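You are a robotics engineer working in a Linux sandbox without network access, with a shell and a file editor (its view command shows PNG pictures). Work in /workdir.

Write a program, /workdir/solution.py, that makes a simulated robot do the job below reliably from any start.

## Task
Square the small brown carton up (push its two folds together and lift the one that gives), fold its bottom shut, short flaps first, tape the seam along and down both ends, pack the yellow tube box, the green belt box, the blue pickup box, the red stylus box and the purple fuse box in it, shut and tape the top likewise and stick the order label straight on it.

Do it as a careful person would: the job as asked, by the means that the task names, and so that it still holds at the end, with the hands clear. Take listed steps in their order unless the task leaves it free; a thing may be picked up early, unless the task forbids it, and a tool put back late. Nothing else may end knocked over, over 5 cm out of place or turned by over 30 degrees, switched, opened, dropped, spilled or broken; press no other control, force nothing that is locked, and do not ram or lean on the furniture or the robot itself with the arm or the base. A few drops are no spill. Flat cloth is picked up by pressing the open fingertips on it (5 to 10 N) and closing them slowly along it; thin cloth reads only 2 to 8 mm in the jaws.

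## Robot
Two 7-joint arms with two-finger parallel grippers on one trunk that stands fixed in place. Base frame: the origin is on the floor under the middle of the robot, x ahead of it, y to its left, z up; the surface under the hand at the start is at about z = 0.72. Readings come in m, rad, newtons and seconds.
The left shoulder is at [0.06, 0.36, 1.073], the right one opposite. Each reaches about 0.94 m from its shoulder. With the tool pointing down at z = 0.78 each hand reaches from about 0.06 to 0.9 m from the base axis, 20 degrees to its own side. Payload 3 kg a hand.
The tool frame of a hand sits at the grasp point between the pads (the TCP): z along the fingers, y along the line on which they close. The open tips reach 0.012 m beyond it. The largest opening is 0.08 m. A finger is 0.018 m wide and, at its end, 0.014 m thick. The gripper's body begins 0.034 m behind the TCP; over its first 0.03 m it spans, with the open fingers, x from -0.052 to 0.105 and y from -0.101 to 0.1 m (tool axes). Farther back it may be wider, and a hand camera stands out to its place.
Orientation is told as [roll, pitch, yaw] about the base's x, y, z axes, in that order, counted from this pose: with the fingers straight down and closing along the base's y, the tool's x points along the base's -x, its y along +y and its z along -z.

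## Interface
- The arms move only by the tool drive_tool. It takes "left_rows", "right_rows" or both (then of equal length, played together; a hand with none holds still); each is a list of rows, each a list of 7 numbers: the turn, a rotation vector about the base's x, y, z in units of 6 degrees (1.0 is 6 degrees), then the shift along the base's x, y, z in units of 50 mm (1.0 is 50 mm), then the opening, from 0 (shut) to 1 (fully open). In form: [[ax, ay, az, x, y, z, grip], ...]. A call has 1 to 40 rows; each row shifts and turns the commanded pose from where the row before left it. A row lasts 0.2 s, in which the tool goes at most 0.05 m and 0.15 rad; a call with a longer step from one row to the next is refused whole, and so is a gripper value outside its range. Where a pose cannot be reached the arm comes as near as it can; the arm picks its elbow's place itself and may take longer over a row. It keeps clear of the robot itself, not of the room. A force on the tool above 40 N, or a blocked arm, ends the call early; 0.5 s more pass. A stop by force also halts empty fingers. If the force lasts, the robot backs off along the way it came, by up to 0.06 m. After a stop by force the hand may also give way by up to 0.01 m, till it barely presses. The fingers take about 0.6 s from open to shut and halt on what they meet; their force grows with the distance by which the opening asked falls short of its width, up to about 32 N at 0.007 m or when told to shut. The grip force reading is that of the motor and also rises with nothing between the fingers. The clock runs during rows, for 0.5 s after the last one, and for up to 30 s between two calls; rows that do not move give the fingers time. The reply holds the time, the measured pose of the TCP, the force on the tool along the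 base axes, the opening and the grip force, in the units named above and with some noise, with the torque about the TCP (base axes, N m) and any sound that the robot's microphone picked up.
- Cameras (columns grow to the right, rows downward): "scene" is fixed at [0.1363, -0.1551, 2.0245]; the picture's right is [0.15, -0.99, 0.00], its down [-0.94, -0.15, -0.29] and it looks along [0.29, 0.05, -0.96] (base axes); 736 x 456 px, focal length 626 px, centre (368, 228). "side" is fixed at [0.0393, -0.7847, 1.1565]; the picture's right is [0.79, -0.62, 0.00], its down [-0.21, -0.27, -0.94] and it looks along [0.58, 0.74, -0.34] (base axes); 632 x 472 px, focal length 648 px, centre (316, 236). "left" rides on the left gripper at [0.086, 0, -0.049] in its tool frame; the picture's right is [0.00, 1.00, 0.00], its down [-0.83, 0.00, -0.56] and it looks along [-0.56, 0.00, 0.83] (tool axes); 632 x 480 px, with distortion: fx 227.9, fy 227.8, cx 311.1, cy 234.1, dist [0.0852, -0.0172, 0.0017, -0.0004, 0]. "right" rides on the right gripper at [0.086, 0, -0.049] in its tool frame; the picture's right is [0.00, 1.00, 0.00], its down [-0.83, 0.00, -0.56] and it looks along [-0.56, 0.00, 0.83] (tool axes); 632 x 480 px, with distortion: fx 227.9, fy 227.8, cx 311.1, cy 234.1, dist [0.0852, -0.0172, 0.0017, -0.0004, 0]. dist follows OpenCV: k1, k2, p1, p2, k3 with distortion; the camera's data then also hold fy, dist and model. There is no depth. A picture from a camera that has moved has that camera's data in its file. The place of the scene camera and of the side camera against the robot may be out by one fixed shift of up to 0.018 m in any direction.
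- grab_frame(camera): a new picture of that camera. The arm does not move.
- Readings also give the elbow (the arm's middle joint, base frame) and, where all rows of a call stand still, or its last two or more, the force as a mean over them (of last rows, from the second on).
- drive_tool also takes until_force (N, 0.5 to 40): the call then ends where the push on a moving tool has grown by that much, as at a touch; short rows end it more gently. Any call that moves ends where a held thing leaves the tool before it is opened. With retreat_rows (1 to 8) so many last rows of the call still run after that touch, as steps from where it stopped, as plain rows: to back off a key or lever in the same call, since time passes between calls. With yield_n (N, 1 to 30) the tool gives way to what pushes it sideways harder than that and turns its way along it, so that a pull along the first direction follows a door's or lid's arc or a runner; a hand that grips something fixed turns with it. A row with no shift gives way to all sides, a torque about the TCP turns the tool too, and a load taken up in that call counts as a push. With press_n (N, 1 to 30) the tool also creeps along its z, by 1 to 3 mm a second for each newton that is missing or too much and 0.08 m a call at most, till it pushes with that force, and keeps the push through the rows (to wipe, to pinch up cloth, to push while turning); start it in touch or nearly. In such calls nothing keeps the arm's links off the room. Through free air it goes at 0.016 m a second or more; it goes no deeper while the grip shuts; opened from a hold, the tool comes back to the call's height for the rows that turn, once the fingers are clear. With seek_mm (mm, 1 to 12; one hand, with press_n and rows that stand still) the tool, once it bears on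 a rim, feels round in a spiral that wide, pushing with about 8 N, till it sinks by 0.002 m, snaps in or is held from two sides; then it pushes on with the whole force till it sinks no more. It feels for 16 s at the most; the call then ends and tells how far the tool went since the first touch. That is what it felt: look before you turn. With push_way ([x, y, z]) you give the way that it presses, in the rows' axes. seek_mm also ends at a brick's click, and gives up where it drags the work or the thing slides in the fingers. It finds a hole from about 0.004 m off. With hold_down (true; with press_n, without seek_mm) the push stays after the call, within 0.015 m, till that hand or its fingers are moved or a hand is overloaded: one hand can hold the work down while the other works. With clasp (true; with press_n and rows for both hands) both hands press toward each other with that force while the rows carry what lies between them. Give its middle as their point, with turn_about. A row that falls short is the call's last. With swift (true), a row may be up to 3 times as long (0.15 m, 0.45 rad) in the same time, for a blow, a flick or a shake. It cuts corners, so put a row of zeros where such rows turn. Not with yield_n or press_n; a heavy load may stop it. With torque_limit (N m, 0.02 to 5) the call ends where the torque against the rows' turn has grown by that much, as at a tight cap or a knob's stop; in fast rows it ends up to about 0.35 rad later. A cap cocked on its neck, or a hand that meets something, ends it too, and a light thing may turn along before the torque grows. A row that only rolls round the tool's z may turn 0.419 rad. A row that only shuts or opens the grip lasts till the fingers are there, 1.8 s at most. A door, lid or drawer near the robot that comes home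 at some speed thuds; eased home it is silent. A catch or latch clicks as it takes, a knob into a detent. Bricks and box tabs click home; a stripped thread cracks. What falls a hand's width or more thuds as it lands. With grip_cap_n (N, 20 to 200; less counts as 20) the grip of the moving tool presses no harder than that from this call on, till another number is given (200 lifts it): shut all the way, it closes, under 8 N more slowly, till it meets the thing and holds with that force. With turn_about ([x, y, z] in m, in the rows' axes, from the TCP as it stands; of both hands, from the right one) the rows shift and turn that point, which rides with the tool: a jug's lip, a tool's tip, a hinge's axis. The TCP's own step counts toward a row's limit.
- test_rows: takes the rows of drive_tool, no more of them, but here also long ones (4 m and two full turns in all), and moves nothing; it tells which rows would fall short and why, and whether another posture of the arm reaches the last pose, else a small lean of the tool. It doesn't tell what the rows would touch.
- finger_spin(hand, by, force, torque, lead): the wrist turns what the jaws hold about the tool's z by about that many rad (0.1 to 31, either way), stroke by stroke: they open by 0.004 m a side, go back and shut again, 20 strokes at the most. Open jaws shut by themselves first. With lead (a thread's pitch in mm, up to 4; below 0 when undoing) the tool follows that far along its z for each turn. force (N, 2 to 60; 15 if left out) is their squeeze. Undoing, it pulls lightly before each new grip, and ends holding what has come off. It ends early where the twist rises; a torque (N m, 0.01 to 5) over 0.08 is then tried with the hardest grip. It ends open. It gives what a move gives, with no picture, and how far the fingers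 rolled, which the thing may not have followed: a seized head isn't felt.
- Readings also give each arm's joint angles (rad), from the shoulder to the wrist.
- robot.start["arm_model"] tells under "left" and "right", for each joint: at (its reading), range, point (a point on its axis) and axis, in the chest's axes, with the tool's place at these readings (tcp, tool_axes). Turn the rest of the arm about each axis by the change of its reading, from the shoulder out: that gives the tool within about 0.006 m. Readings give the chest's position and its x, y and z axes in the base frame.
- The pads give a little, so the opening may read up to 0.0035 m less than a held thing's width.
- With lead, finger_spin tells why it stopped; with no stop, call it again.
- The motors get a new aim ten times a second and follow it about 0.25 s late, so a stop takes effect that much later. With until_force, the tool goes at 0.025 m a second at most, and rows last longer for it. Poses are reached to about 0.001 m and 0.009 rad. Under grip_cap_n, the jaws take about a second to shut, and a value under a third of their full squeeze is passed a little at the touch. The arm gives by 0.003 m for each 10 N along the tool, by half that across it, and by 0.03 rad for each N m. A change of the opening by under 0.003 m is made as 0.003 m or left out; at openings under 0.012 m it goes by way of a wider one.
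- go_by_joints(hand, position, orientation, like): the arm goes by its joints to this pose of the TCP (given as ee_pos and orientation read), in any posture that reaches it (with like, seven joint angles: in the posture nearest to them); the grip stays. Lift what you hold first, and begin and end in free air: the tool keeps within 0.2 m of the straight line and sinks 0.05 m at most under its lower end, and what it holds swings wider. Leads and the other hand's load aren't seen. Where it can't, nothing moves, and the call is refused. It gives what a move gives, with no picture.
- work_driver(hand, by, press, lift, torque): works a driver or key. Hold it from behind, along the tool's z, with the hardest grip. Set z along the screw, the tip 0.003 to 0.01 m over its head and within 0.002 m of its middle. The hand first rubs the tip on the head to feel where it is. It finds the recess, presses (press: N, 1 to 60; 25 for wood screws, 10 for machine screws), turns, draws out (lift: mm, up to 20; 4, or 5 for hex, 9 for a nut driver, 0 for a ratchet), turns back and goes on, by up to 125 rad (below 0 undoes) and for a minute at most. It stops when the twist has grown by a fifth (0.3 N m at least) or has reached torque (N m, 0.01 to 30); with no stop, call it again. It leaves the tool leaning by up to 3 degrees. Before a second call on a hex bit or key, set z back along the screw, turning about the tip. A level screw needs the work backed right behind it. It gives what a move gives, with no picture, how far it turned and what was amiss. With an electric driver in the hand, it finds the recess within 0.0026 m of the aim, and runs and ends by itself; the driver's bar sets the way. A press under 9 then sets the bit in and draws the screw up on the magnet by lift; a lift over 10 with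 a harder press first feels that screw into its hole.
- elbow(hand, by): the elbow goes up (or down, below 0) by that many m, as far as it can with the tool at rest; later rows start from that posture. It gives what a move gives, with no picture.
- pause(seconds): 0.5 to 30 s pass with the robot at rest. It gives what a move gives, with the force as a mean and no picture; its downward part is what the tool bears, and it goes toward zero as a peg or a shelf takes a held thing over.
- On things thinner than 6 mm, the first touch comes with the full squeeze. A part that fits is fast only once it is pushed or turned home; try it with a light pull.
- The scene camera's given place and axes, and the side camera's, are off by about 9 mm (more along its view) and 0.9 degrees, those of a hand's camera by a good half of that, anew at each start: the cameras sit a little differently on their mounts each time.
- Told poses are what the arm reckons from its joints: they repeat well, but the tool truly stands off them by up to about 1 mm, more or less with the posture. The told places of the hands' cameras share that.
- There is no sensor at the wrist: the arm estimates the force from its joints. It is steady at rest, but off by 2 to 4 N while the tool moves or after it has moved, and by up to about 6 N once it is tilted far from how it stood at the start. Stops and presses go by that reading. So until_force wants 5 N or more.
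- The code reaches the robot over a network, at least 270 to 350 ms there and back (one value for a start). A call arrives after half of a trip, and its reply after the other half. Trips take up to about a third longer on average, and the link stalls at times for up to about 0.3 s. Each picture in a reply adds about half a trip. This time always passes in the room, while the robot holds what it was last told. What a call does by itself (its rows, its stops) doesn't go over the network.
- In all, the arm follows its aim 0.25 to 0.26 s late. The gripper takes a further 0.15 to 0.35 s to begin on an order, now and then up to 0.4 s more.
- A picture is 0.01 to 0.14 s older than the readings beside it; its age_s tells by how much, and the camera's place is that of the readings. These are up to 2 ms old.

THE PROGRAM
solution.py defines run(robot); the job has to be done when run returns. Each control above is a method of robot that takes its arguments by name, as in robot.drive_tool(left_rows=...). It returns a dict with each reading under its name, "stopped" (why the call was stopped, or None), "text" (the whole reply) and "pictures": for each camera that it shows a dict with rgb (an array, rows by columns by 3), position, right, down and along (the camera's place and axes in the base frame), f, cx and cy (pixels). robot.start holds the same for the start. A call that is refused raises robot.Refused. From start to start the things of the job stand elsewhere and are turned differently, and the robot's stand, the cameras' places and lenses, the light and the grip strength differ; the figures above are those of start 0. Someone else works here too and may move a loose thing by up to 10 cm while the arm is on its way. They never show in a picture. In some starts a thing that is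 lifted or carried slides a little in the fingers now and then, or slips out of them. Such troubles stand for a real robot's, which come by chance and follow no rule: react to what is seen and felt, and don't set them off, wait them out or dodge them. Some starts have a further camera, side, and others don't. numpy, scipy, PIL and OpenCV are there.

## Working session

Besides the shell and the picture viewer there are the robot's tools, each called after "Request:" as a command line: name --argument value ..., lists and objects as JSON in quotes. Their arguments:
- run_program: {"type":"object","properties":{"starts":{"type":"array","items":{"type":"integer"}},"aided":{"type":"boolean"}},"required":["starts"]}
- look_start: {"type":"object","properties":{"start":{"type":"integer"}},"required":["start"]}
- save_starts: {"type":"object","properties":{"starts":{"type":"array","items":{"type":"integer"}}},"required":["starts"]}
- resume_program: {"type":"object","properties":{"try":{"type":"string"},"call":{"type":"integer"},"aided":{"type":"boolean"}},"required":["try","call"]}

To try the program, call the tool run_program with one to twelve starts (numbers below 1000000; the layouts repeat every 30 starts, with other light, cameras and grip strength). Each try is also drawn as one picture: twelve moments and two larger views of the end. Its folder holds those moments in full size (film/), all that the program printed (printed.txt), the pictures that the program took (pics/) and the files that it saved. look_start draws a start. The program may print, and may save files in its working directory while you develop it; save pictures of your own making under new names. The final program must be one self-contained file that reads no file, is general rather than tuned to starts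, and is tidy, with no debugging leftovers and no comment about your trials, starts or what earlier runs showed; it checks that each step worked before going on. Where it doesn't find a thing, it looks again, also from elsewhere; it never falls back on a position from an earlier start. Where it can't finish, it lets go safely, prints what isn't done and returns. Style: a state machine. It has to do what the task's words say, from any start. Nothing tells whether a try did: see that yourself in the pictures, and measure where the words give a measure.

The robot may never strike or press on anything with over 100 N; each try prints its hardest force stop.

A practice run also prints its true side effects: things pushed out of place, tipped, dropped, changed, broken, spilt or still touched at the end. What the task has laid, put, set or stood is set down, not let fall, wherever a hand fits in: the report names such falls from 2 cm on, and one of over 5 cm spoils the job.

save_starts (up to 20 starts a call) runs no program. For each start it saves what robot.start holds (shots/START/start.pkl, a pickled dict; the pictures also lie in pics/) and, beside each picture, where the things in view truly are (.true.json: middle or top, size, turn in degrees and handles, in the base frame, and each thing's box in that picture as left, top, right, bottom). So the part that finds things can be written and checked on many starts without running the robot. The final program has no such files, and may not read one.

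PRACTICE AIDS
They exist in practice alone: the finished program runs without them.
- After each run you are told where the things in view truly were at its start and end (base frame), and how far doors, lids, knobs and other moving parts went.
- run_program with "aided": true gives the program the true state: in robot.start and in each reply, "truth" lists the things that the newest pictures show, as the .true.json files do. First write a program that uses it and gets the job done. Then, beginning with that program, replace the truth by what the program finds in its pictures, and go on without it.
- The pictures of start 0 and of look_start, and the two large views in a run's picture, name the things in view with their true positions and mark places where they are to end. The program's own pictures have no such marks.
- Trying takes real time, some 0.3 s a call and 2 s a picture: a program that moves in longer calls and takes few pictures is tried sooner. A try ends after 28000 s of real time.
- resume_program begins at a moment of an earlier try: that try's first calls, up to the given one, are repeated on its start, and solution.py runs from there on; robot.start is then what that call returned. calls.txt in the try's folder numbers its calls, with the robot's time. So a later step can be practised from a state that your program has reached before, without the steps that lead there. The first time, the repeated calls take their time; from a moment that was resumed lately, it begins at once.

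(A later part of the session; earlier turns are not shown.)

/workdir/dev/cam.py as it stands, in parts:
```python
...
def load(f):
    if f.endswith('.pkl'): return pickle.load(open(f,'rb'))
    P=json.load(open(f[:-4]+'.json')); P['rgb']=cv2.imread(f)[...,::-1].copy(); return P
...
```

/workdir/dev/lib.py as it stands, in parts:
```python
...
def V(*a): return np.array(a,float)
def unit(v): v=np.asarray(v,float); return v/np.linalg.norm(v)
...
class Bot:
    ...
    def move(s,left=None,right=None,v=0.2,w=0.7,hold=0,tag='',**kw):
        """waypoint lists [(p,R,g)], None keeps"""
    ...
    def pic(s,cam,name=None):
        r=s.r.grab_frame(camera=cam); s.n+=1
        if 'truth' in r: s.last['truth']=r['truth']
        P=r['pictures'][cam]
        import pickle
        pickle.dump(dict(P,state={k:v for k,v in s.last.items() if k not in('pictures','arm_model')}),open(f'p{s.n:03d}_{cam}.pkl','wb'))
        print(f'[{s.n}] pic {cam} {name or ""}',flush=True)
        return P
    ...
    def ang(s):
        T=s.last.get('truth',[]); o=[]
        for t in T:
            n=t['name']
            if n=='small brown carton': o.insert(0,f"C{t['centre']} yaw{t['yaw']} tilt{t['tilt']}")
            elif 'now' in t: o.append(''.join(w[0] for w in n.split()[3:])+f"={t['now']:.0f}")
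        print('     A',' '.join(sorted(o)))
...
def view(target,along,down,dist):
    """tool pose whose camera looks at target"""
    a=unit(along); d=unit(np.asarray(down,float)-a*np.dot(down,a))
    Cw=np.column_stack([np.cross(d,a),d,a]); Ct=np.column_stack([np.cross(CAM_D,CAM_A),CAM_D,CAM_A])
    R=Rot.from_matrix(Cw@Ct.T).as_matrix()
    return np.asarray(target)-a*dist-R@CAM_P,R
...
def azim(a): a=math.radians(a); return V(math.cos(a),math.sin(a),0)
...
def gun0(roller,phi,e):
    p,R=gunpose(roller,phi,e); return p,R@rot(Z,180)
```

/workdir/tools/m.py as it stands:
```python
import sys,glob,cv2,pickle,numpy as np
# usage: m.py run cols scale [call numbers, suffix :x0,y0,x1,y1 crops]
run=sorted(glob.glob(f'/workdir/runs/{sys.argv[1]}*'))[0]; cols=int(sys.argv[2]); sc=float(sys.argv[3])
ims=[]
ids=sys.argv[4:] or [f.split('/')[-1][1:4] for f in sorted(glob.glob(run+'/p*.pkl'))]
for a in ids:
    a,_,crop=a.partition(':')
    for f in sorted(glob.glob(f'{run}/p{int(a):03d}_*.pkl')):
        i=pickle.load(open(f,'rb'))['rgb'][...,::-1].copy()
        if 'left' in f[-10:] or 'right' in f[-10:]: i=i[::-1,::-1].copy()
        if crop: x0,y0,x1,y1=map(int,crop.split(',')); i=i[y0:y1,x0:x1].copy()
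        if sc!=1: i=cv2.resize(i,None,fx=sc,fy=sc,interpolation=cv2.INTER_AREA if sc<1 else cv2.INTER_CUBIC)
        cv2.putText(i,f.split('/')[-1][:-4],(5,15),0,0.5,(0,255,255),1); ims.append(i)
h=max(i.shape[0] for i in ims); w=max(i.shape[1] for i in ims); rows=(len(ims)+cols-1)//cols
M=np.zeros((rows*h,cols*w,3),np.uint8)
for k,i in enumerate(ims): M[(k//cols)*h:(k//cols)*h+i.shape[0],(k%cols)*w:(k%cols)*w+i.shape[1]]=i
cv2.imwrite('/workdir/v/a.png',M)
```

View /workdir/v/a.png

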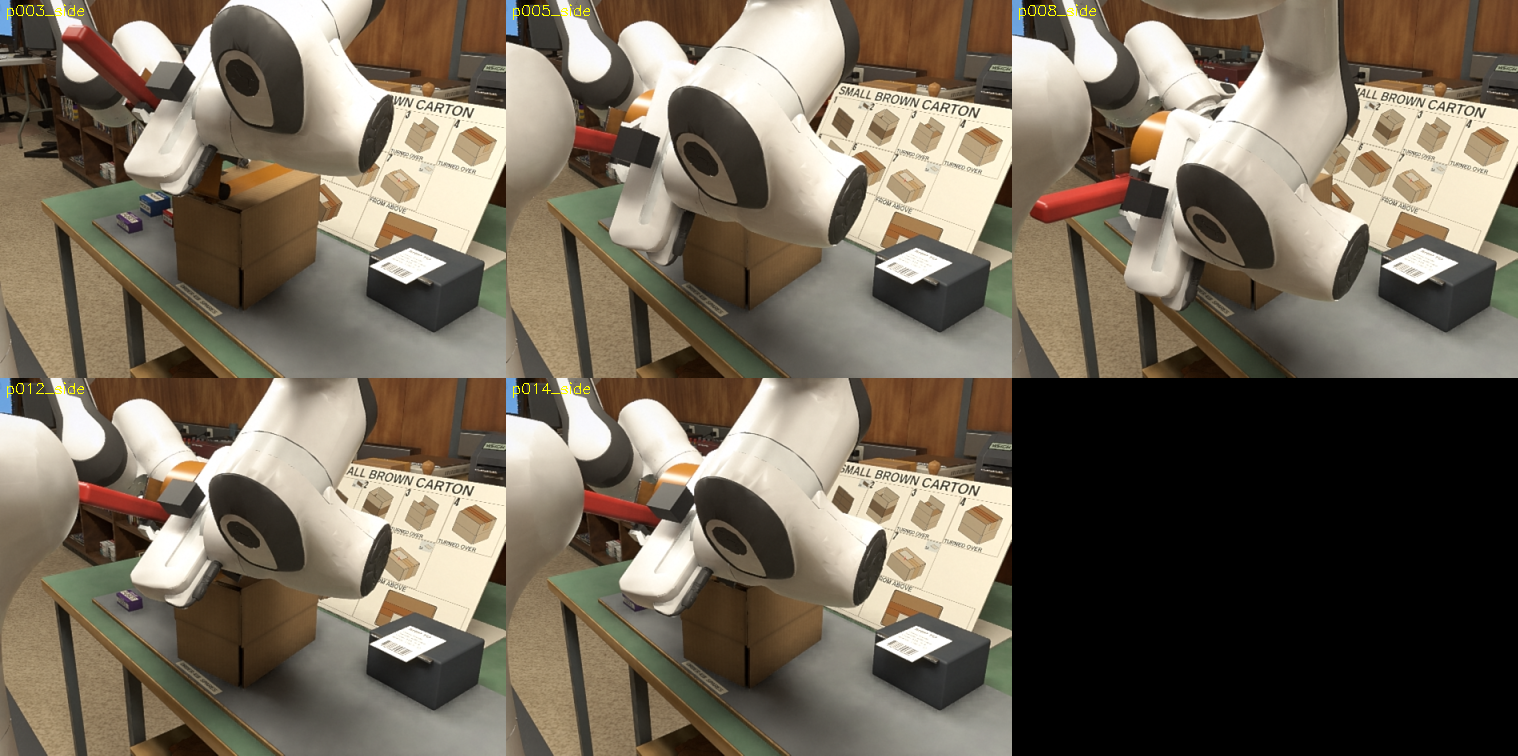

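View /workdir/start0/pics/000_scene.png

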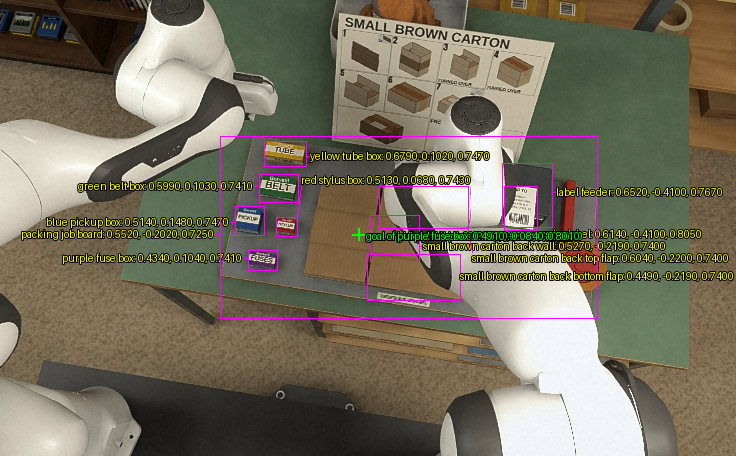

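```bash
cd /workdir; ls -la v | head -80; for r in 003 004 005 030 031; do ls runs/${r}_start0/*.pkl | xargs -n1 basename | tr '\n' ' '; echo; done; cat runs/030_start0/printed.txt | cut -c1-260; cat runs/031_start0/printed.txt | cut -c1-260
```

```text
total 3744
drwxr-xr-x 2 agent agent    4096 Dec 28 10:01 .
drwxr-xr-x 9 agent agent    4096 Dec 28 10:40 ..
-rw-r--r-- 1 agent agent 1484086 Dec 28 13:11 a.png
-rw-r--r-- 1 agent agent 2335363 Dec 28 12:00 b.png


p002_right.pkl p004_right.pkl p007_side.pkl p008_right.pkl p012_side.pkl p013_right.pkl 
p003_right.pkl p005_right.pkl p006_side.pkl p012_side.pkl p013_left.pkl p014_scene.pkl 
p003_left.pkl p004_side.pkl p006_left.pkl p008_left.pkl p009_side.pkl 
[1] right right rows=24 real=34.5 t=120.8 stop=None 
     r p=[0.5902, -0.5212, 0.7743] e=[ 0.2 -0.2  0.3] er=[-0.1  0.  -0.1] F=[0.3, 1.8, 0.6] T=[-0.24, -0.02, 0.2] w=0.04 gf=0.1 q=[0.187, 0.616, -0.436, 2.149, 0.548, 0.485, -0.67]
[2] right right rows=5 real=18.2 t=123.5 stop=None 
     r p=[0.5901, -0.5207, 0.7744] e=[0.1 0.3 0.4] er=[-0.1 -0.1 -0.3] F=[0.09, 2.92, 0.4] T=[-0.05, 0.26, 0.02] w=0.0218 gf=31.7 q=[0.187, 0.614, -0.436, 2.15, 0.548, 0.483, -0.668]
[3] pic right 
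[4] both right rows=34 real=72.4 t=131.6 stop=None 
     l p=[0.4496, -0.1942, 0.8999] e=[ 0.  -0.1 -0.1] er=[0.1 0.  0. ] F=[1.23, -0.4, 6.73] T=[-0.16, 0.06, 0.06] w=0.0 gf=24.6 q=[0.642, 0.602, 0.396, 1.728, -0.515, 0.853, 1.559]
     r p=[0.6741, -0.1518, 1.0159] e=[-1.4  0.4 -0.1] er=[-0.1  0.2 -0.3] F=[-1.09, 5.22, -5.57] T=[0.05, 0.01, 0.0] w=0.0218 gf=31.8 q=[0.136, 0.672, -0.192, 1.637, 1.487, 1.834, -2.323]
     A C[0.528, -0.245, 0.841] yaw14.0 tilt90 bbf=90 bw=92 fbf=90 lbf=90 ltf=-0 lw=88 rbf=90
[5] pic right 
[6] pic side 
[7] both right rows=6 real=20.0 t=134.6 stop=None 
     l p=[0.4495, -0.1942, 0.8999] e=[-0.1 -0.1 -0.1] er=[0.1 0.  0. ] F=[1.09, -0.4, 6.67] T=[-0.16, 0.05, 0.08] w=0.0 gf=25.3 q=[0.642, 0.602, 0.396, 1.728, -0.515, 0.853, 1.559]
     r p=[0.6604, -0.1554, 1.0166] e=[-0.1  0.6  0.6] er=[ 0.1 -0.7 -0.5] F=[2.58, 6.7, -5.08] T=[0.3, -0.37, -0.08] w=0.0218 gf=32.4 q=[0.138, 0.632, -0.194, 1.702, 1.475, 1.833, -2.365]
     A C[0.528, -0.245, 0.841] yaw14.0 tilt90 bbf=90 bw=92 fbf=90 lbf=90 ltf=-0 lw=88 rbf=90
[8] both right rows=5 real=17.0 t=136.5 stop=None 
     l p=[0.4492, -0.1942, 0.9] e=[-0.4 -0.1  0. ] er=[0.1 0.1 0. ] F=[0.38, -0.31, 6.73] T=[-0.18, 0.07, 0.09] w=0.0 gf=24.8 q=[0.642, 0.6, 0.396, 1.728, -0.515, 0.853, 1.559]
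     r p=[0.6603, -0.1556, 1.0409] e=[-0.2  0.4 -0.1] er=[ 0.  -0.7 -0.5] F=[4.42, 5.35, -4.61] T=[0.01, -0.46, 0.3] w=0.0218 gf=31.8 q=[0.134, 0.588, -0.192, 1.709, 1.473, 1.833, -2.328]
     A C[0.528, -0.245, 0.842] yaw14.0 tilt90 bbf=90 bw=92 fbf=90 lbf=90 ltf=-0 lw=88 rbf=90
[9] both right rows=5 real=13.8 t=138.3 stop=None 
     l p=[0.4493, -0.1942, 0.8999] e=[-0.3 -0.1 -0.1] er=[0.1 0.1 0. ] F=[0.61, -0.3, 6.64] T=[-0.15, 0.05, 0.08] w=0.0 gf=25.4 q=[0.642, 0.602, 0.396, 1.728, -0.515, 0.853, 1.559]
     r p=[0.6605, -0.1553, 1.0622] e=[0.  0.7 0.2] er=[-0.1 -0.6 -0.1] F=[2.66, 5.61, -6.32] T=[0.35, -0.2, 0.02] w=0.0218 gf=31.8 q=[0.131, 0.559, -0.188, 1.703, 1.47, 1.84, -2.293]
     A C[0.528, -0.245, 0.841] yaw14.0 tilt90 bbf=90 bw=92 fbf=90 lbf=90 ltf=-0 lw=88 rbf=90
[10] both right rows=5 real=19.2 t=140.2 stop=None ['heard: rip']
     l p=[0.4492, -0.1942, 0.8996] e=[-0.4 -0.1 -0.4] er=[0.1 0.  0. ] F=[1.21, -0.24, 5.62] T=[-0.18, 0.07, 0.1] w=0.0 gf=25.7 q=[0.642, 0.602, 0.396, 1.728, -0.515, 0.853, 1.559]
     r p=[0.6378, -0.1604, 1.0782] e=[-0.8  1.   3.2] er=[ 0.  -0.   0.1] F=[0.25, 5.14, 3.06] T=[0.11, 0.32, -0.01] w=0.0218 gf=32.0 q=[0.131, 0.475, -0.192, 1.796, 1.45, 1.845, -2.29]
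     A C[0.528, -0.245, 0.841] yaw14.0 tilt90 bbf=90 bw=92 fbf=90 lbf=90 ltf=-0 lw=88 rbf=90
[11] both right rows=6 real=23.4 t=142.2 stop=None ['heard: rip']
     l p=[0.4492, -0.1941, 0.8996] e=[-0.4  0.  -0.4] er=[0.1 0.  0. ] F=[1.15, -0.16, 5.55] T=[-0.21, 0.08, 0.09] w=0.0 gf=24.4 q=[0.642, 0.602, 0.396, 1.728, -0.515, 0.853, 1.559]
     r p=[0.599, -0.1705, 1.0781] e=[-0.8  0.6  3.1] er=[-0.1  0.1  0. ] F=[1.0, 6.15, 1.77] T=[0.32, 0.29, 0.22] w=0.0218 gf=32.1 q=[0.127, 0.374, -0.201, 1.946, 1.412, 1.841, -2.342]
     A C[0.528, -0.245, 0.841] yaw14.0 tilt90 bbf=90 bw=92 fbf=90 lbf=90 ltf=-0 lw=88 rbf=90
[12] pic side 
[13] pic left 
[14] pic scene 
     T {'name': 'red tape gun', 'centre': [0.612, -0.152, 1.039], 'size': [0.307, 0.125, 0.058], 'yaw': -178.0, 'tilt': 90, 'foot_top_z': [0.886, 1.193]}
[1] both left rows=5 real=19.4 t=144.2 stop=None 
     l p=[0.4198, -0.0762, 0.9468] e=[-0.4  1.5 -2.8] er=[ 0.3  0.1 -0.1] F=[1.9, 0.5, 0.2] T=[-0.16, -0.01, -0.04] w=0.08 gf=0.0
     r p=[0.599, -0.1701, 1.0781] e=[-0.1  0.2 -0.1] er=[-0.1  0.1  0.1] F=[0.7, 5.6, 3.7] T=[0.2, 0.39, 0.15] w=0.0218 gf=31.8
     A C[0.528, -0.245, 0.841] yaw14.0 tilt90 bbf=90 bw=92 fbf=90 lbf=90 ltf=-0 lw=88 rbf=90
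[2] both left rows=15 real=34.9 t=148.1 stop=None 
     l p=[0.6155, -0.0776, 0.9657] e=[ 0.4  2.3 -2.7] er=[-0.3 -0.3 -0.2] F=[-0.6, 0.3, -0.2] T=[-0.18, -0.07, 0.19] w=0.08 gf=0.0
     r p=[0.5989, -0.1703, 1.0781] e=[-0.2  0.  -0.1] er=[-0.   0.1 -0.1] F=[-1.8, 5.9, 3.9] T=[0.02, 0.33, -0.06] w=0.0218 gf=31.6
[3] pic left 
[4] pic side 
     A C[0.528, -0.245, 0.841] yaw14.0 tilt90 bbf=90 bw=92 fbf=90 lbf=90 rbf=90 rtf=-0 rw=88
[5] both right rows=7 real=22.4 t=151.3 stop=None ['heard: rip']
     l p=[0.6153, -0.0775, 0.9656] e=[ 0.2  2.4 -2.8] er=[-0.2 -0.3  0.1] F=[-0.51, 0.09, 0.51] T=[-0.14, -0.11, 0.11] w=0.08 gf=0.0
     r p=[0.5516, -0.1834, 1.0777] e=[ 0.3 -0.2  2.7] er=[ 0.   0.2 -0. ] F=[1.08, 6.44, 11.15] T=[0.12, 0.46, 0.32] w=0.0218 gf=32.0
     A C[0.528, -0.245, 0.841] yaw14.0 tilt90 bbf=90 bw=92 fbf=90 lbf=90 rbf=90 rtf=-0 rw=88
[6] pic left 
[7] both right rows=6 real=15.9 t=153.9 stop=None 
     l p=[0.6156, -0.0776, 0.9654] e=[ 0.5  2.3 -3. ] er=[-0.2 -0.3  0.1] F=[-0.57, 0.07, 0.47] T=[-0.13, -0.12, 0.12] w=0.08 gf=0.1
     r p=[0.551, -0.184, 1.1033] e=[-0.3 -0.8 -2.7] er=[-0.1 -0.   0. ] F=[-0.12, 5.29, -5.31] T=[0.12, 0.03, 0.11] w=0.0218 gf=31.5
     A C[0.528, -0.245, 0.841] yaw14.0 tilt90 bbf=90 bw=92 fbf=90 lbf=90 rbf=90 rtf=-0 rw=88
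[8] pic left 
[9] pic side ls: cannot access 'runs/003_start0/*.pkl': No such file or directory
basename: missing operand
Try 'basename --help' for more information.
ls: cannot access 'runs/004_start0/*.pkl': No such file or directory
basename: missing operand
Try 'basename --help' for more information.
```

```bash
cd /workdir; ./k tools/m.py 031 2 1.25 3 6 8 9; cp v/a.png v/b.png; ./k tools/m.py 030 2 1.25 3 5 6 12
```

```text
(no output)
```

View /workdir/v/b.png

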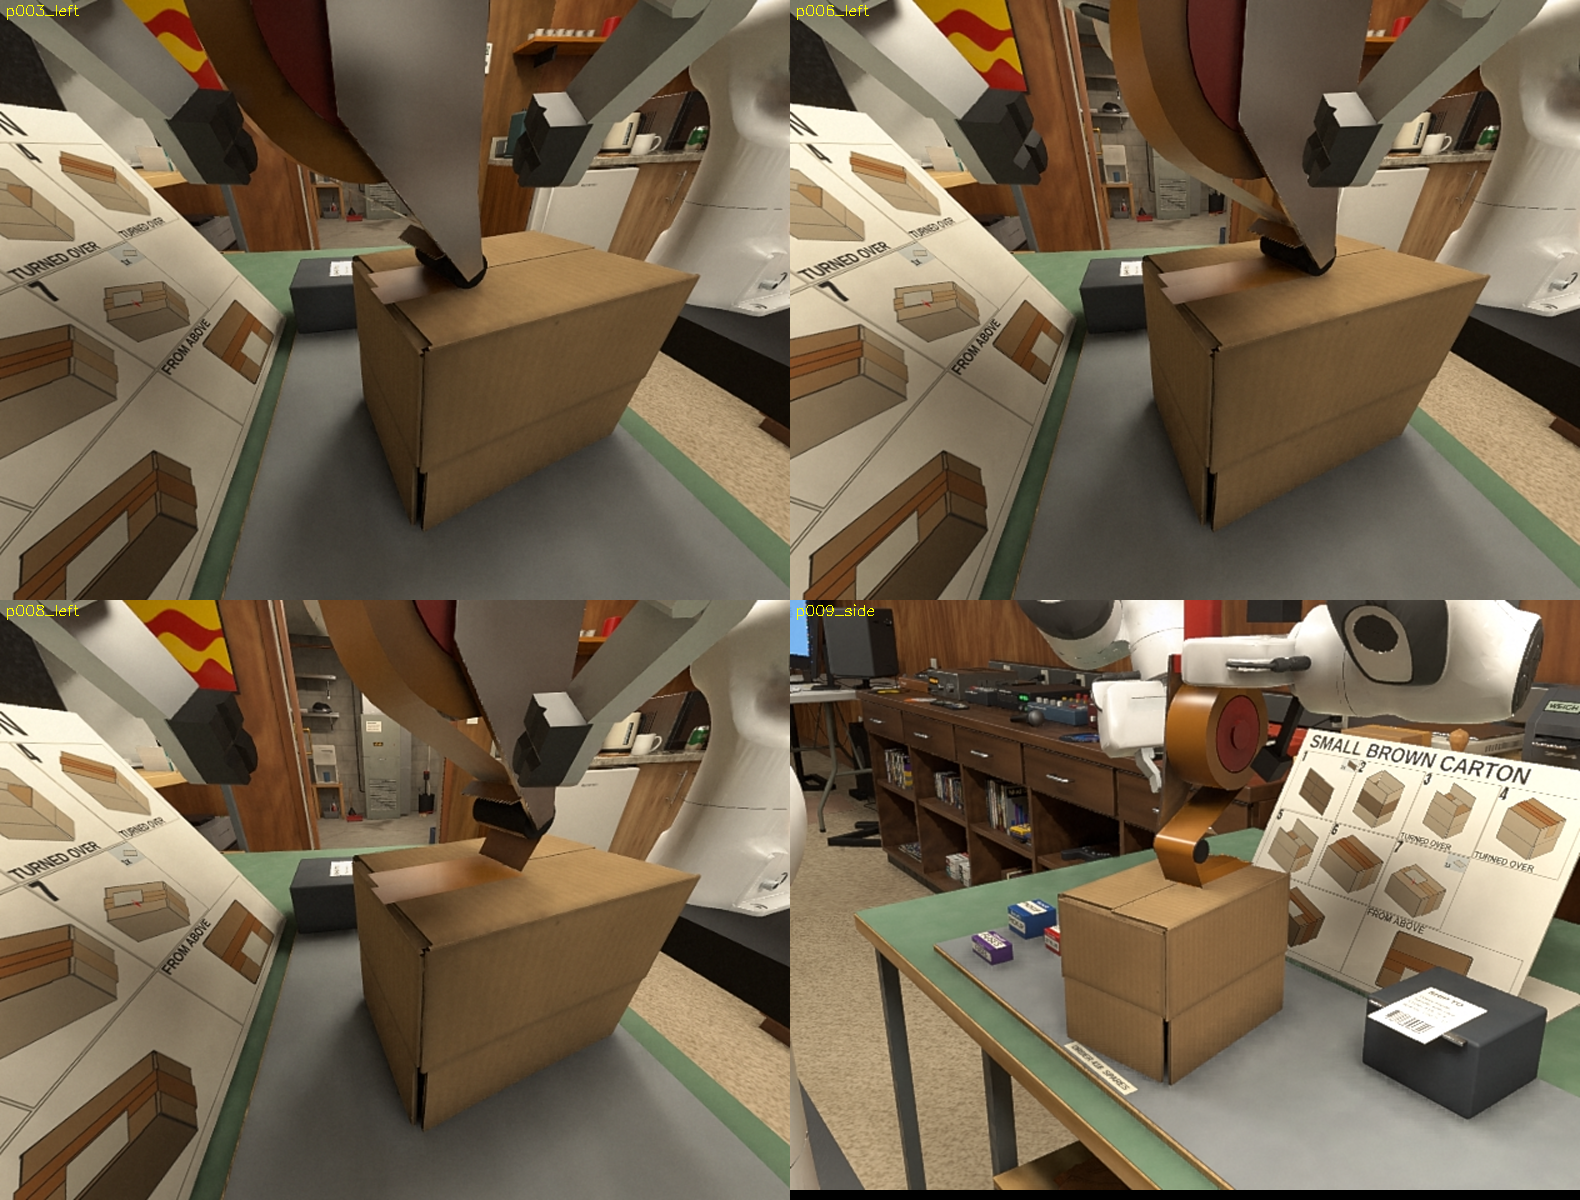

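View /workdir/v/a.png

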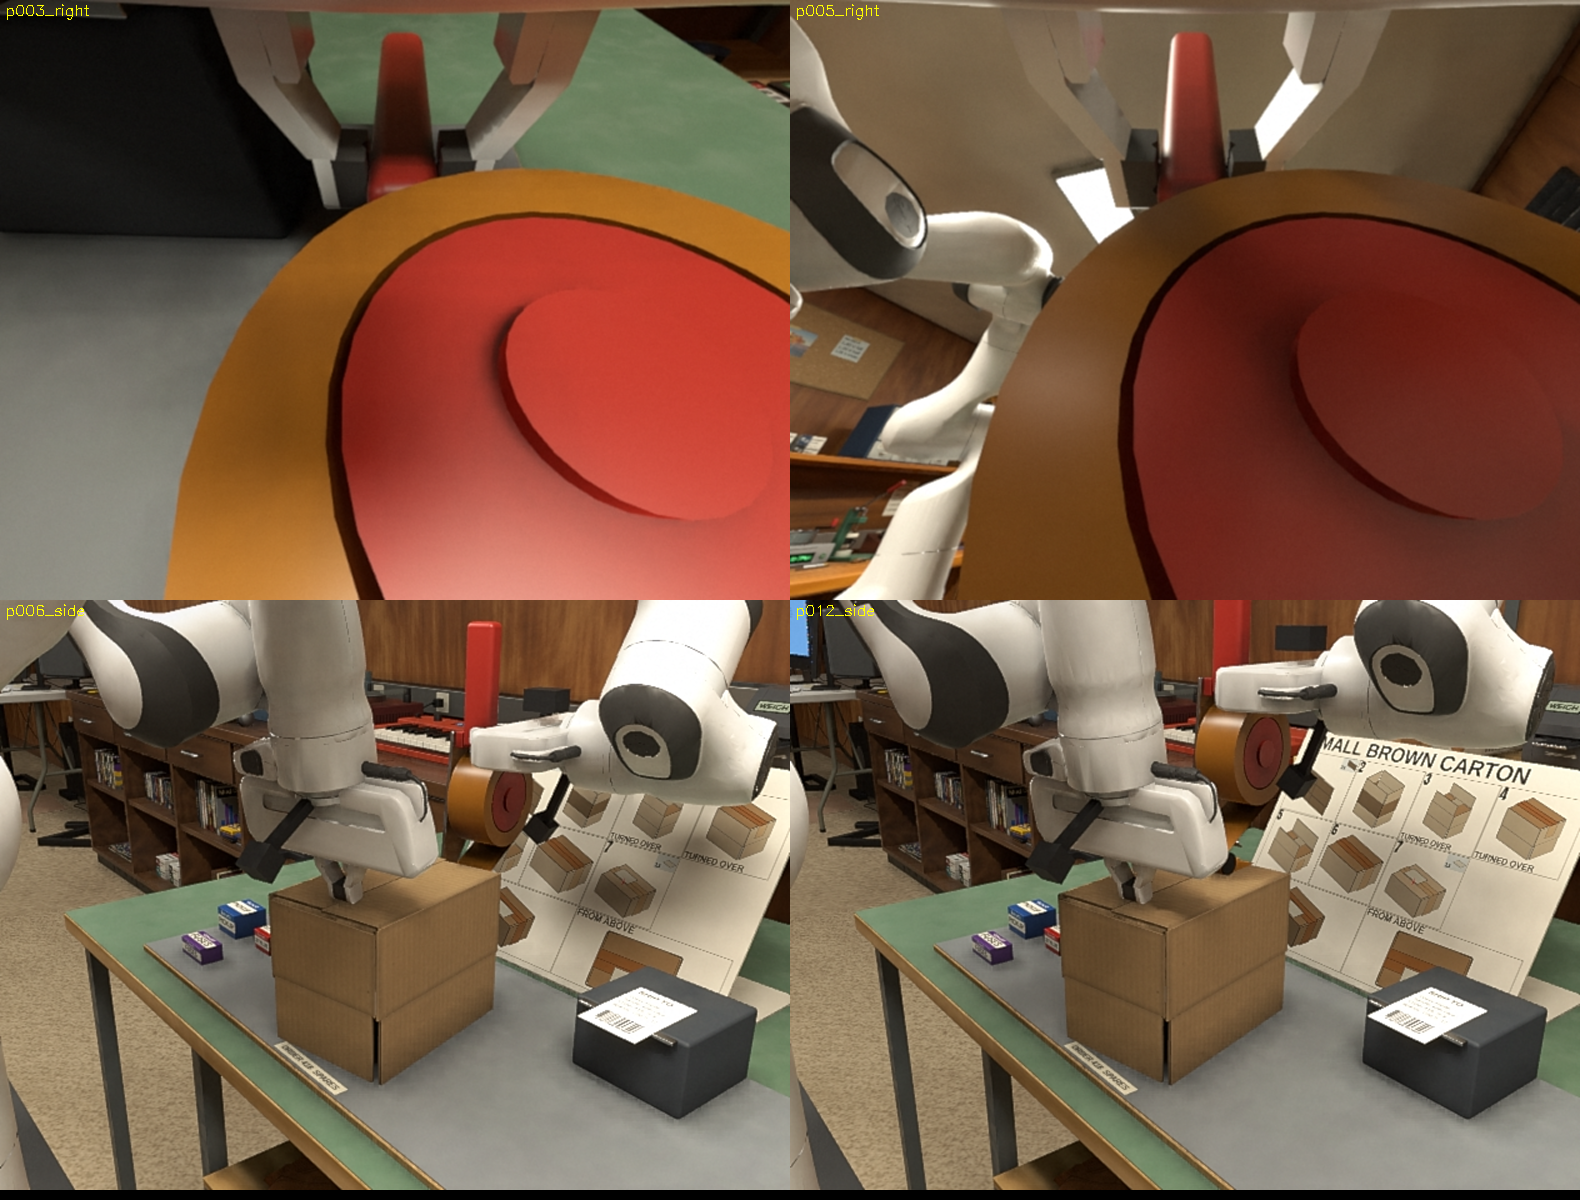

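```bash
cd /workdir; sed -n '/^def run/,$p' runs/031_start0/solution.py; sed -n '/^def run/,$p' runs/030_start0/solution.py; cat dev/mk.sh; cat k; python3 -c "
import pickle
S=pickle.load(open('shots/0/start.pkl','rb'));print(S.keys());print(S['arm_model']['right'])"
```

```text
def run(robot):
    b=Bot(robot); b.g['left']=0; b.g['right']=0
    phi=104; c=V(0.5142,-0.177,0.887); L=azim(phi); t=np.cross(Z,L)
    G=lambda s,z,e: gun0(c+t*s+Z*z,phi,e)
    b.move(left=[(b.p['left']+Z*0.03,None,1),(b.p['left']+Z*0.05+L*0.12,)],tag='both'); b.ang()
    p,R=view(c-t*0.09-Z*0.01,unit(-L+0.45*t-0.6*Z),Z,0.2)
    b.move(left=[(p,R,1)],tag='both'); b.pic('left'); b.pic('side'); b.ang()
    b.move(right=[G(0.0,0.009,90)],v=0.05,hold=2,tag='both'); b.ang(); b.pic('left')
    b.move(right=[G(0.0,0.04,90)],v=0.05,hold=2,tag='both'); b.ang(); b.pic('left'); b.pic('side')
def run(robot):
    b=Bot(robot); b.g['left']=0; b.g['right']=0; b.q=True
    phi=104; c=V(0.5142,-0.177,0.887); L=azim(phi); t=np.cross(Z,L)
    G=lambda s,z,e: gun0(c+t*s+Z*z,phi,e)
    b.move(right=[(V(0.59,-0.48,0.97),ori(yaw=50),0.5),(V(0.59,-0.521,0.87),ori(),0.5),(V(0.59,-0.521,0.785),),(V(0.59,-0.521,0.774),)],v=[.2,.2,.1,.02],tag='right')
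    b.move(right=[(None,None,0)],hold=4,tag='right'); b.pic('right')
    p,R=G(-0.14,0.05,90)
    b.move(right=[(V(0.59,-0.521,1.0),),(p-L*0.22,R),(p,R),G(-0.128,-0.05,90)],tag='both',hold=2); b.ang(); b.pic('right'); b.pic('side')
    b.move(right=G(-0.1125,-0.05,90),v=0.03,hold=3,tag='both'); b.ang()
    b.move(right=G(-0.1125,-0.025,90),v=0.05,hold=2,tag='both'); b.ang()
    b.move(right=G(-0.1125,-0.004,90),v=0.05,hold=2,tag='both'); b.ang()
    b.move(right=[G(-0.109,0.005,90),G(-0.1,0.009,90),G(-0.09,0.009,90)],v=0.05,hold=2,tag='both'); b.ang()
    b.move(right=G(-0.05,0.009,90),v=0.05,hold=2,tag='both'); b.ang(); b.pic('side'); b.pic('left'); b.pic('scene'); b.show('tape')
#!/bin/bash
cd /workdir; cat dev/lib.py - > solution.py
#!/bin/bash
PYTHONPATH=/workdir/dev:/workdir:$PYTHONPATH exec python3 "$@"
dict_keys(['stopped', 'text', 't', 'left_ee_pos', 'left_orientation', 'left_wrist_force', 'left_ft_torque', 'left_gripper_width', 'left_grasp_force', 'left_joint angles', 'left_elbow', 'right_ee_pos', 'right_orientation', 'right_wrist_force', 'right_ft_torque', 'right_gripper_width', 'right_grasp_force', 'right_joint angles', 'right_elbow', 'chest position', 'chest axes', 'pictures', 'arm_model'])
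{'at': [0.1419, 0.03438, 0.08587, 2.30366, -0.00349, 0.80285, 0.23038], 'range': [[-2.86234, 2.86234], [-1.72788, 1.72788], [-2.86234, 2.86234], [0.10472, 3.03687], [-2.86234, 2.86234], [-0.57596, 3.12414], [-3.64774, 2.07694]], 'point': [[0.06, -0.36, 0.0], [0.06, -0.36, 0.0], [0.0708, -0.3585, 0.3158], [0.1511, -0.3398, 0.313], [0.4761, -0.2639, 0.1059], [0.4761, -0.2639, 0.1059], [0.5618, -0.2438, -0.0011]], 'axis': [[0.0, 0.0, 1.0], [-0.1413, 0.99, 0.0], [0.0341, 0.0049, 0.9994], [-0.2257, 0.9742, 0.003], [0.7009, 0.1645, -0.6941], [-0.228, 0.9737, 0.0005], [0.0007, 0.0006, -1.0]], 'slides': [False, False, False, False, False, False, False], 'tcp': [0.5619, -0.2438, -0.1011], 'tool_axes': [[-1.0, 0.0004, -0.0007], [0.0004, 1.0, 0.0006], [0.0007, 0.0006, -1.0]]}
```

```bash
cd /workdir; dev/mk.sh <<'E'
def run(robot):
    b=Bot(robot); b.g['left']=0; b.g['right']=0
    phi=104; c=V(0.5142,-0.177,0.887); L=azim(phi); t=np.cross(Z,L)
    G=lambda s,z,e: gun0(c+t*s+Z*z,phi,e)
    b.p['right'],b.R['right']=G(-0.128,-0.05,90)
    b.move(right=[G(-0.128,0.03,90),G(-0.098,0.022,90),G(-0.098,0.015,90)],v=[0.15,0.1,0.02],hold=3,tag='right')
    s=-0.098
    for pre in (0.3,0.6,0.9,1.2,1.6,2.0,2.5):
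        b.move(right=[G(s,0.012-pre/1000,90),G(s+0.008,0.012-pre/1000,90)],v=0.02,hold=2,tag=f'right pre={pre} s={s:.3f}'); s+=0.008
    b.move(left=[(b.p['left']+Z*0.03,None,1),(b.p['left']+Z*0.05+L*0.12,)],tag='')
    p,R=view(c-t*0.04+Z*0.01,unit(-L+0.1*t-0.45*Z),Z,0.21)
    b.move(left=[(p,R,1)],tag='left'); b.pic('left')
    b.move(right=[G(s,0.009,90),G(0.0,0.009,90)],v=0.05,tag='right')
    b.move(right=[G(0.0,0.0135,90),G(0.03,0.0135,90)],v=0.05,hold=1,tag='right')
    b.move(right=[G(0.03,0.0115,90),G(0.06,0.0115,90)],v=0.05,hold=1,tag='right')
    b.move(right=[G(0.06,0.035,90)],v=0.05,hold=1,tag='right'); b.pic('left'); b.pic('side'); b.ang()
    for a in (115,135,150):
        b.move(right=[G(0.07,0.035,a)],v=0.1,hold=2,tag=f'right a={a}'); b.pic('left')
    b.move(right=[G(0.085,0.045,150)],v=0.05,hold=2,tag='right'); b.pic('left'); b.pic('side')
E
```

```text
(no output)
```

Request:
resume_program --try "runs/030_start0" --call 50 --aided true

```text
start 0: the program ran to its end; ended at 172 s after 26 calls; force stops 0; side effects: sc gun is still touched; picture: runs/033_start0/film.png
truly, at the start (base frame, m): small brown carton middle [0.528, -0.084, 0.732], turned -90.0 degrees; yellow tube box middle [0.679, 0.102, 0.747], turned -90.0 degrees; small brown carton inside top [0.491, -0.084, 0.801], turned -90.0 degrees; green belt box middle [0.599, 0.103, 0.741], turned -90.0 degrees; blue pickup box middle [0.514, 0.148, 0.747], turned -90.0 degrees; red stylus box middle [0.513, 0.068, 0.743], turned -90.0 degrees; purple fuse box middle [0.434, 0.104, 0.741], turned -90.0 degrees; order label middle [0.614, -0.41, 0.805], turned -90.0 degrees; small brown carton back wall middle [0.527, -0.219, 0.74], turned to 178.0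 degrees (shut 90.0, open 0.0); small brown carton back top flap middle [0.604, -0.22, 0.74], turned to 0.0 degrees (shut 90.0, open 0.0); small brown carton right wall middle [0.527, -0.252, 0.734], turned to 2.0 degrees (shut 90.0, open 0.0); small brown carton right top flap middle [0.6, -0.252, 0.734], turned to -0.0 degrees (shut 90.0, open 0.0); packing job board middle [0.552, -0.202, 0.725], turned -90.0 degrees; small brown carton back bottom flap middle [0.449, -0.219, 0.74], turned to 0.0 degrees (shut 90.0, open 0.0); small brown carton right bottom flap middle [0.453, -0.251, 0.734], turned to -0.0 degrees (shut 90.0, open 0.0); label feeder middle [0.652, -0.41, 0.767], turned -90.0 degrees
truly, at the end (base frame, m): small brown carton middle [0.527, -0.245, 0.841], turned 14.0 degrees; small brown carton inside top [0.511, -0.178, 0.879], turned 14.0 degrees; blue pickup box middle [0.514, 0.148, 0.747], turned -90.0 degrees; red stylus box middle [0.513, 0.068, 0.743], turned -90.0 degrees; purple fuse box middle [0.434, 0.104, 0.741], turned -90.0 degrees; order label middle [0.614, -0.41, 0.805], turned -90.0 degrees; red tape gun middle [0.575, -0.161, 0.964], turned -166.0 degrees; small brown carton right bottom flap middle [0.579, -0.16, 0.881], turned to 90.0 degrees (shut 90.0, open 0.0); small brown carton back bottom flap middle [0.508, -0.142, 0.884], turned to 90.4 degrees (shut 90.0, open 0.0); small brown carton front bottom flap middle [0.519, -0.211, 0.884], turned to 90.4 degrees (shut 90.0, open 0.0); small brown carton back wall middle [0.5, -0.109, 0.841], turned to 92.5 degrees (shut 90.0, open 0.0); small brown carton right wall middle [0.613, -0.153, 0.841], turned to 87.5 degrees (shut 90.0, open 0.0); small brown carton left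 bottom flap middle [0.449, -0.194, 0.881], turned to 90.0 degrees (shut 90.0, open 0.0); small brown carton back top flap middle [0.5, -0.11, 0.764], turned to 1.8 degrees (shut 90.0, open 0.0); small brown carton left wall middle [0.415, -0.201, 0.841], turned to 87.5 degrees (shut 90.0, open 0.0); small brown carton right top flap middle [0.613, -0.153, 0.768], turned to -0.0 degrees (shut 90.0, open 0.0)
truly, parts that move: small brown carton back wall turns from 90 (shut) to 0 (open) degrees: 178 at the start, 92.5 to 178 on the way, 92.5 at the end; small brown carton back top flap turns from 90 (shut) to 0 (open) degrees: 0 at the start, 0 to 2 on the way, 1.8 at the end; small brown carton right wall turns from 90 (shut) to 0 (open) degrees: 2 at the start, 2 to 87.5 on the way, 87.5 at the end; small brown carton right top flap turns from 90 (shut) to 0 (open) degrees: -0 at the start, -0 to -0 on the way, -0 at the end; small brown carton back bottom flap turns from 90 (shut) to 0 (open) degrees: 0 at the start, 0 to 90.4 on the way, 90.4 at the end; small brown carton right bottom flap turns from 90 (shut) to 0 (open) degrees: -0 at the start, -0 to 90.1 on the way, 90 at the end; small brown carton left bottom flap turns from 90 (shut) to 0 (open) degrees: 89.7 at the start, 89.7 to 90.1 on the way, 90 at the end; small brown carton left wall turns from 90 (shut) to 0 (open) degrees: 87.5 at the start, 87.5 to 87.5 on the way, 87.5 at the end
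 pre=2.0 s=-0.058 right rows=5 real=16.6 t=145.5 stop=None 
     r p=[0.5987, -0.1715, 1.0779] e=[-1.1 -0.4  1.9] er=[-0.   0.1 -0.1] F=[1.8, 4.02, 3.4] T=[-0.01, 0.19, 0.05] w=0.0218 gf=32.0
[8] right pre=2.5 s=-0.050 right rows=5 real=17.0 t=147.4 stop=None ['heard: rip']
     r p=[0.5909, -0.1733, 1.0779] e=[-1.2 -0.3  2.4] er=[-0.   0.1 -0.1] F=[2.4, 5.73, 1.78] T=[0.09, 0.22, 0.24] w=0.0218 gf=32.1
[9]  left rows=5 real=19.8 t=149.4 stop=None 
     l p=[0.4201, -0.0766, 0.9464] e=[-0.5  1.2 -3.5] er=[-0.1 -0.  -0.1] F=[1.0, -0.5, 0.1] T=[0.11, -0.09, 0.17] w=0.08 gf=0.0
[10] left left rows=13 real=34.3 t=152.9 stop=None 
     l p=[0.5402, -0.0739, 0.9828] e=[ 0.6  1.7 -3.3] er=[ 0.1 -0.4 -0.2] F=[-0.2, 0.6, -0.3] T=[-0.21, -0.22, 0.14] w=0.08 gf=0.0
[11] pic left 
[12] right right rows=6 real=22.3 t=155.5 stop=None ['heard: rip']
     r p=[0.5496, -0.1832, 1.0779] e=[-1.7  0.   2.9] er=[ 0.   0.2 -0.2] F=[2.0, 5.5, 5.7] T=[0.23, 0.38, 0.26] w=0.0218 gf=31.5
[13] right right rows=5 real=15.1 t=157.3 stop=None 
     r p=[0.5211, -0.1909, 1.0797] e=[-1.1 -0.4  0.2] er=[ 0.  -0.  -0.1] F=[-1.1, 5.5, -5.9] T=[0.15, 0.04, 0.08] w=0.0218 gf=31.9
[14] right right rows=5 real=13.6 t=159.2 stop=None 
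     r p=[0.492, -0.1981, 1.0783] e=[-1.1 -0.4  0.8] er=[ 0.  -0.  -0.1] F=[-0.9, 4.1, -5.1] T=[0.01, 0.16, 0.03] w=0.0218 gf=32.0
[15] right right rows=4 real=10.1 t=160.8 stop=None 
     r p=[0.4921, -0.1977, 1.1012] e=[-1.   0.   0.2] er=[ 0.  -0.  -0.1] F=[1.6, 5.4, -6.4] T=[0.22, 0.16, 0.3] w=0.0218 gf=31.4
[16] pic left 
[17] pic side 
     A C[0.528, -0.245, 0.841] yaw14.0 tilt90 bbf=90 btf=2 bw=92 fbf=90 lbf=90 rbf=90 rw=88
[18] right a=115 right rows=6 real=13.7 t=163.8 stop=None 
     r p=[0.5525, -0.1823, 1.0702] e=[-1.1  0.3  0.6] er=[-0.1 -0.2 -0. ] F=[-0.75, 4.62, -5.59] T=[0.16, -0.04, 0.1] w=0.0218 gf=32.2
[19] pic left 
[20] right a=135 right rows=6 real=14.6 t=166.4 stop=None 
     r p=[0.595, -0.1718, 1.024] e=[-1.4  0.2 -0.2] er=[-0.1  0.   0. ] F=[0.65, 5.9, -5.08] T=[0.07, -0.02, 0.26] w=0.0218 gf=32.0
[21] pic left 
[22] right a=150 right rows=5 real=17.5 t=168.8 stop=None 
     r p=[0.6189, -0.1657, 0.9959] e=[ 1.8  1.1 14.3] er=[ 0.3  0.9 -0.1] F=[6.68, 6.28, 28.65] T=[0.14, 0.84, 0.28] w=0.0229 gf=31.6
[23] pic left 
[24] right right rows=4 real=16.0 t=171.0 stop=None ['heard: snap']
     r p=[0.6032, -0.1697, 0.997] e=[0.7 0.7 5.4] er=[ 0.3  0.5 -0.3] F=[2.73, 7.06, 8.93] T=[0.2, 0.34, 0.06] w=0.0227 gf=32.1
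[25] pic left 
[26] pic side
```

```bash
cd /workdir; head -16 runs/033_start0/printed.txt | cut -c1-200; ./k tools/m.py 033 3 1.0 11:60,60,580,420 16:60,60,580,420 19:60,60,580,420 21:60,60,580,420 23:60,60,580,420 25:60,60,580,420 17:100,80,620,440 26:100,80,620,440
```

```text
[1] right right rows=10 real=28.4 t=134.4 stop=None 
     r p=[0.6454, -0.1597, 1.0813] e=[-1.  -0.2  0.3] er=[-0.  -0.1 -0.1] F=[0.12, 6.53, -3.81] T=[-0.15, 0.05, 0.16] w=0.0218 gf=31.8
[2] right pre=0.3 s=-0.098 right rows=5 real=18.6 t=136.3 stop=None 
     r p=[0.6377, -0.162, 1.0781] e=[-0.9 -0.6  0.4] er=[-0.1  0.  -0.1] F=[0.59, 5.25, -2.69] T=[-0.04, -0.03, 0.31] w=0.0218 gf=32.1
[3] right pre=0.6 s=-0.090 right rows=5 real=18.5 t=138.1 stop=None 
     r p=[0.6296, -0.1627, 1.078] e=[-1.3  0.7  0.6] er=[ 0.  -0.  -0.1] F=[2.06, 7.22, -2.29] T=[0.13, 0.09, 0.41] w=0.0218 gf=31.8
[4] right pre=0.9 s=-0.082 right rows=5 real=19.2 t=140.0 stop=None ['heard: rip']
     r p=[0.622, -0.1649, 1.078] e=[-1.1  0.4  0.9] er=[ 0.  -0.  -0.2] F=[2.34, 6.88, -0.4] T=[0.03, 0.15, 0.24] w=0.0218 gf=32.0
[5] right pre=1.2 s=-0.074 right rows=5 real=19.8 t=141.8 stop=None 
     r p=[0.6141, -0.1674, 1.078] e=[-1.2 -0.2  1.2] er=[ 0.  -0.  -0.1] F=[-0.24, 6.07, -0.28] T=[0.15, 0.21, 0.22] w=0.0218 gf=32.1
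[6] right pre=1.6 s=-0.066 right rows=5 real=17.3 t=143.7 stop=None ['heard: rip']
     r p=[0.6067, -0.1695, 1.0781] e=[-0.9 -0.3  1.7] er=[ 0.  -0.  -0.2] F=[0.45, 6.28, 1.72] T=[0.14, 0.12, 0.14] w=0.0218 gf=31.9
[7] right pre=2.0 s=-0.058 right rows=5 real=16.6 t=145.5 stop=None 
     r p=[0.5987, -0.1715, 1.0779] e=[-1.1 -0.4  1.9] er=[-0.   0.1 -0.1] F=[1.8, 4.02, 3.4] T=[-0.01, 0.19, 0.05] w=0.0218 gf=32.0
[8] right pre=2.5 s=-0.050 right rows=5 real=17.0 t=147.4 stop=None ['heard: rip']
     r p=[0.5909, -0.1733, 1.0779] e=[-1.2 -0.3  2.4] er=[-0.   0.1 -0.1] F=[2.4, 5.73, 1.78] T=[0.09, 0.22, 0.24] w=0.0218 gf=32.1
```

View /workdir/v/a.png

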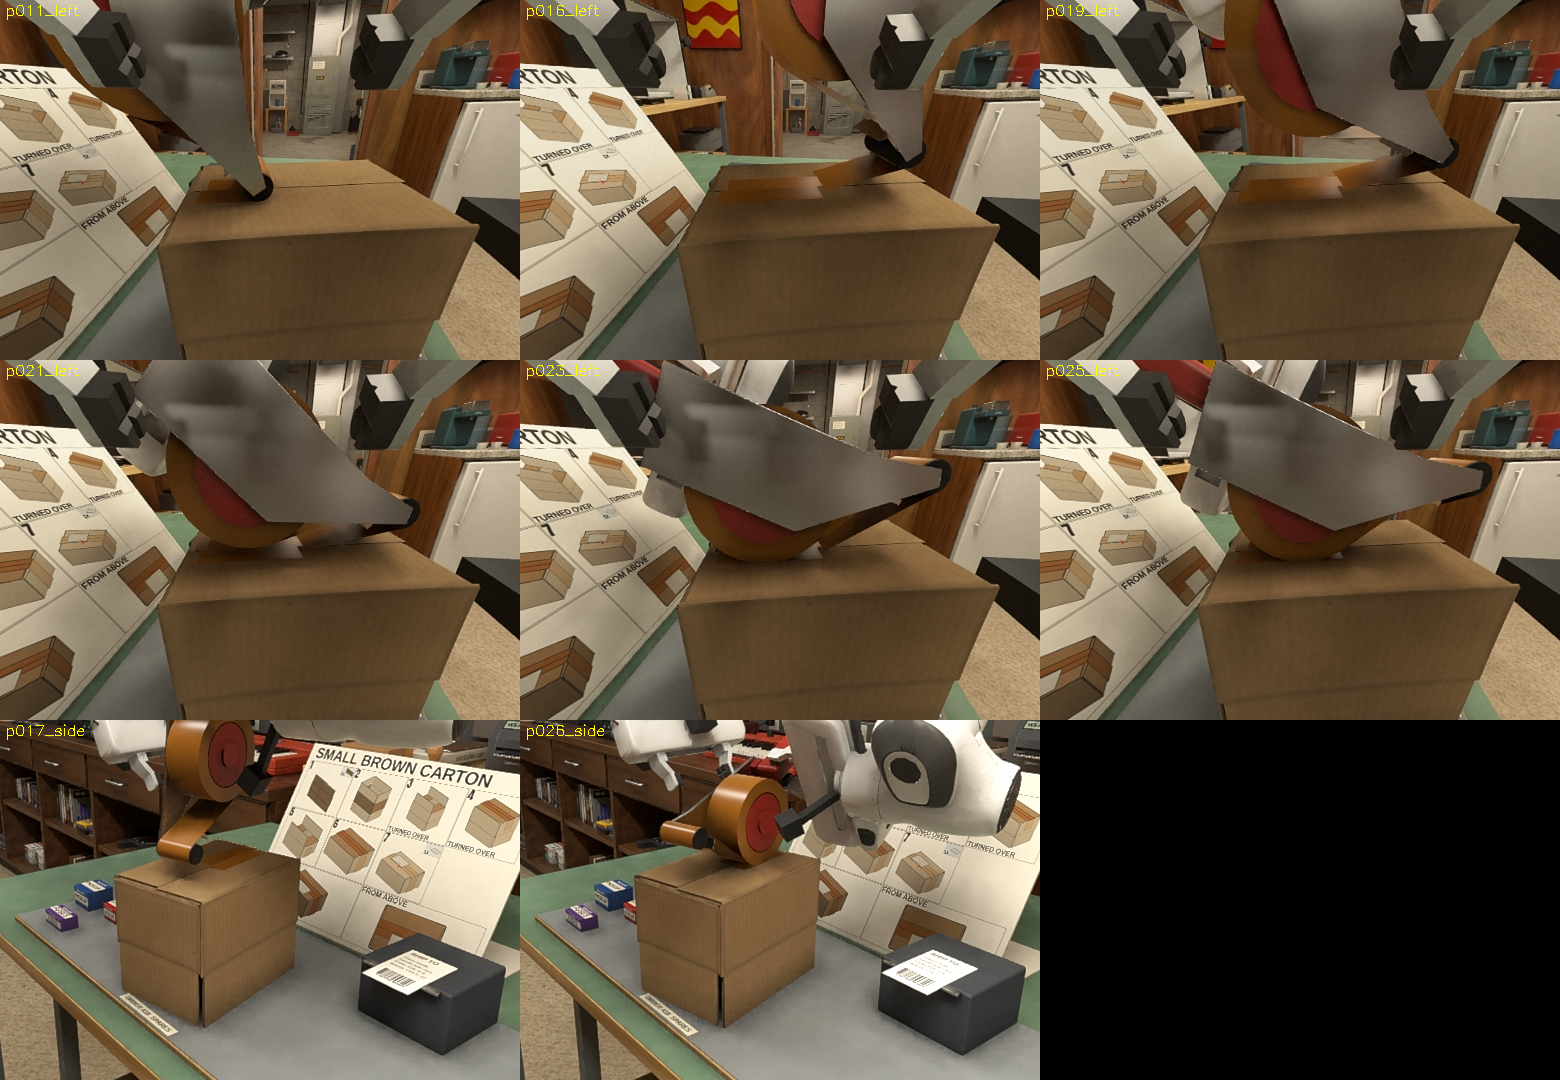

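```bash
cd /workdir; ./k tools/m.py 033 2 2.6 11:210,170,510,300 16:210,170,510,300 21:210,170,510,300 23:210,140,510,290 25:210,140,510,290 17:190,150,490,300 26:190,150,490,300
```

```text
(no output)
```

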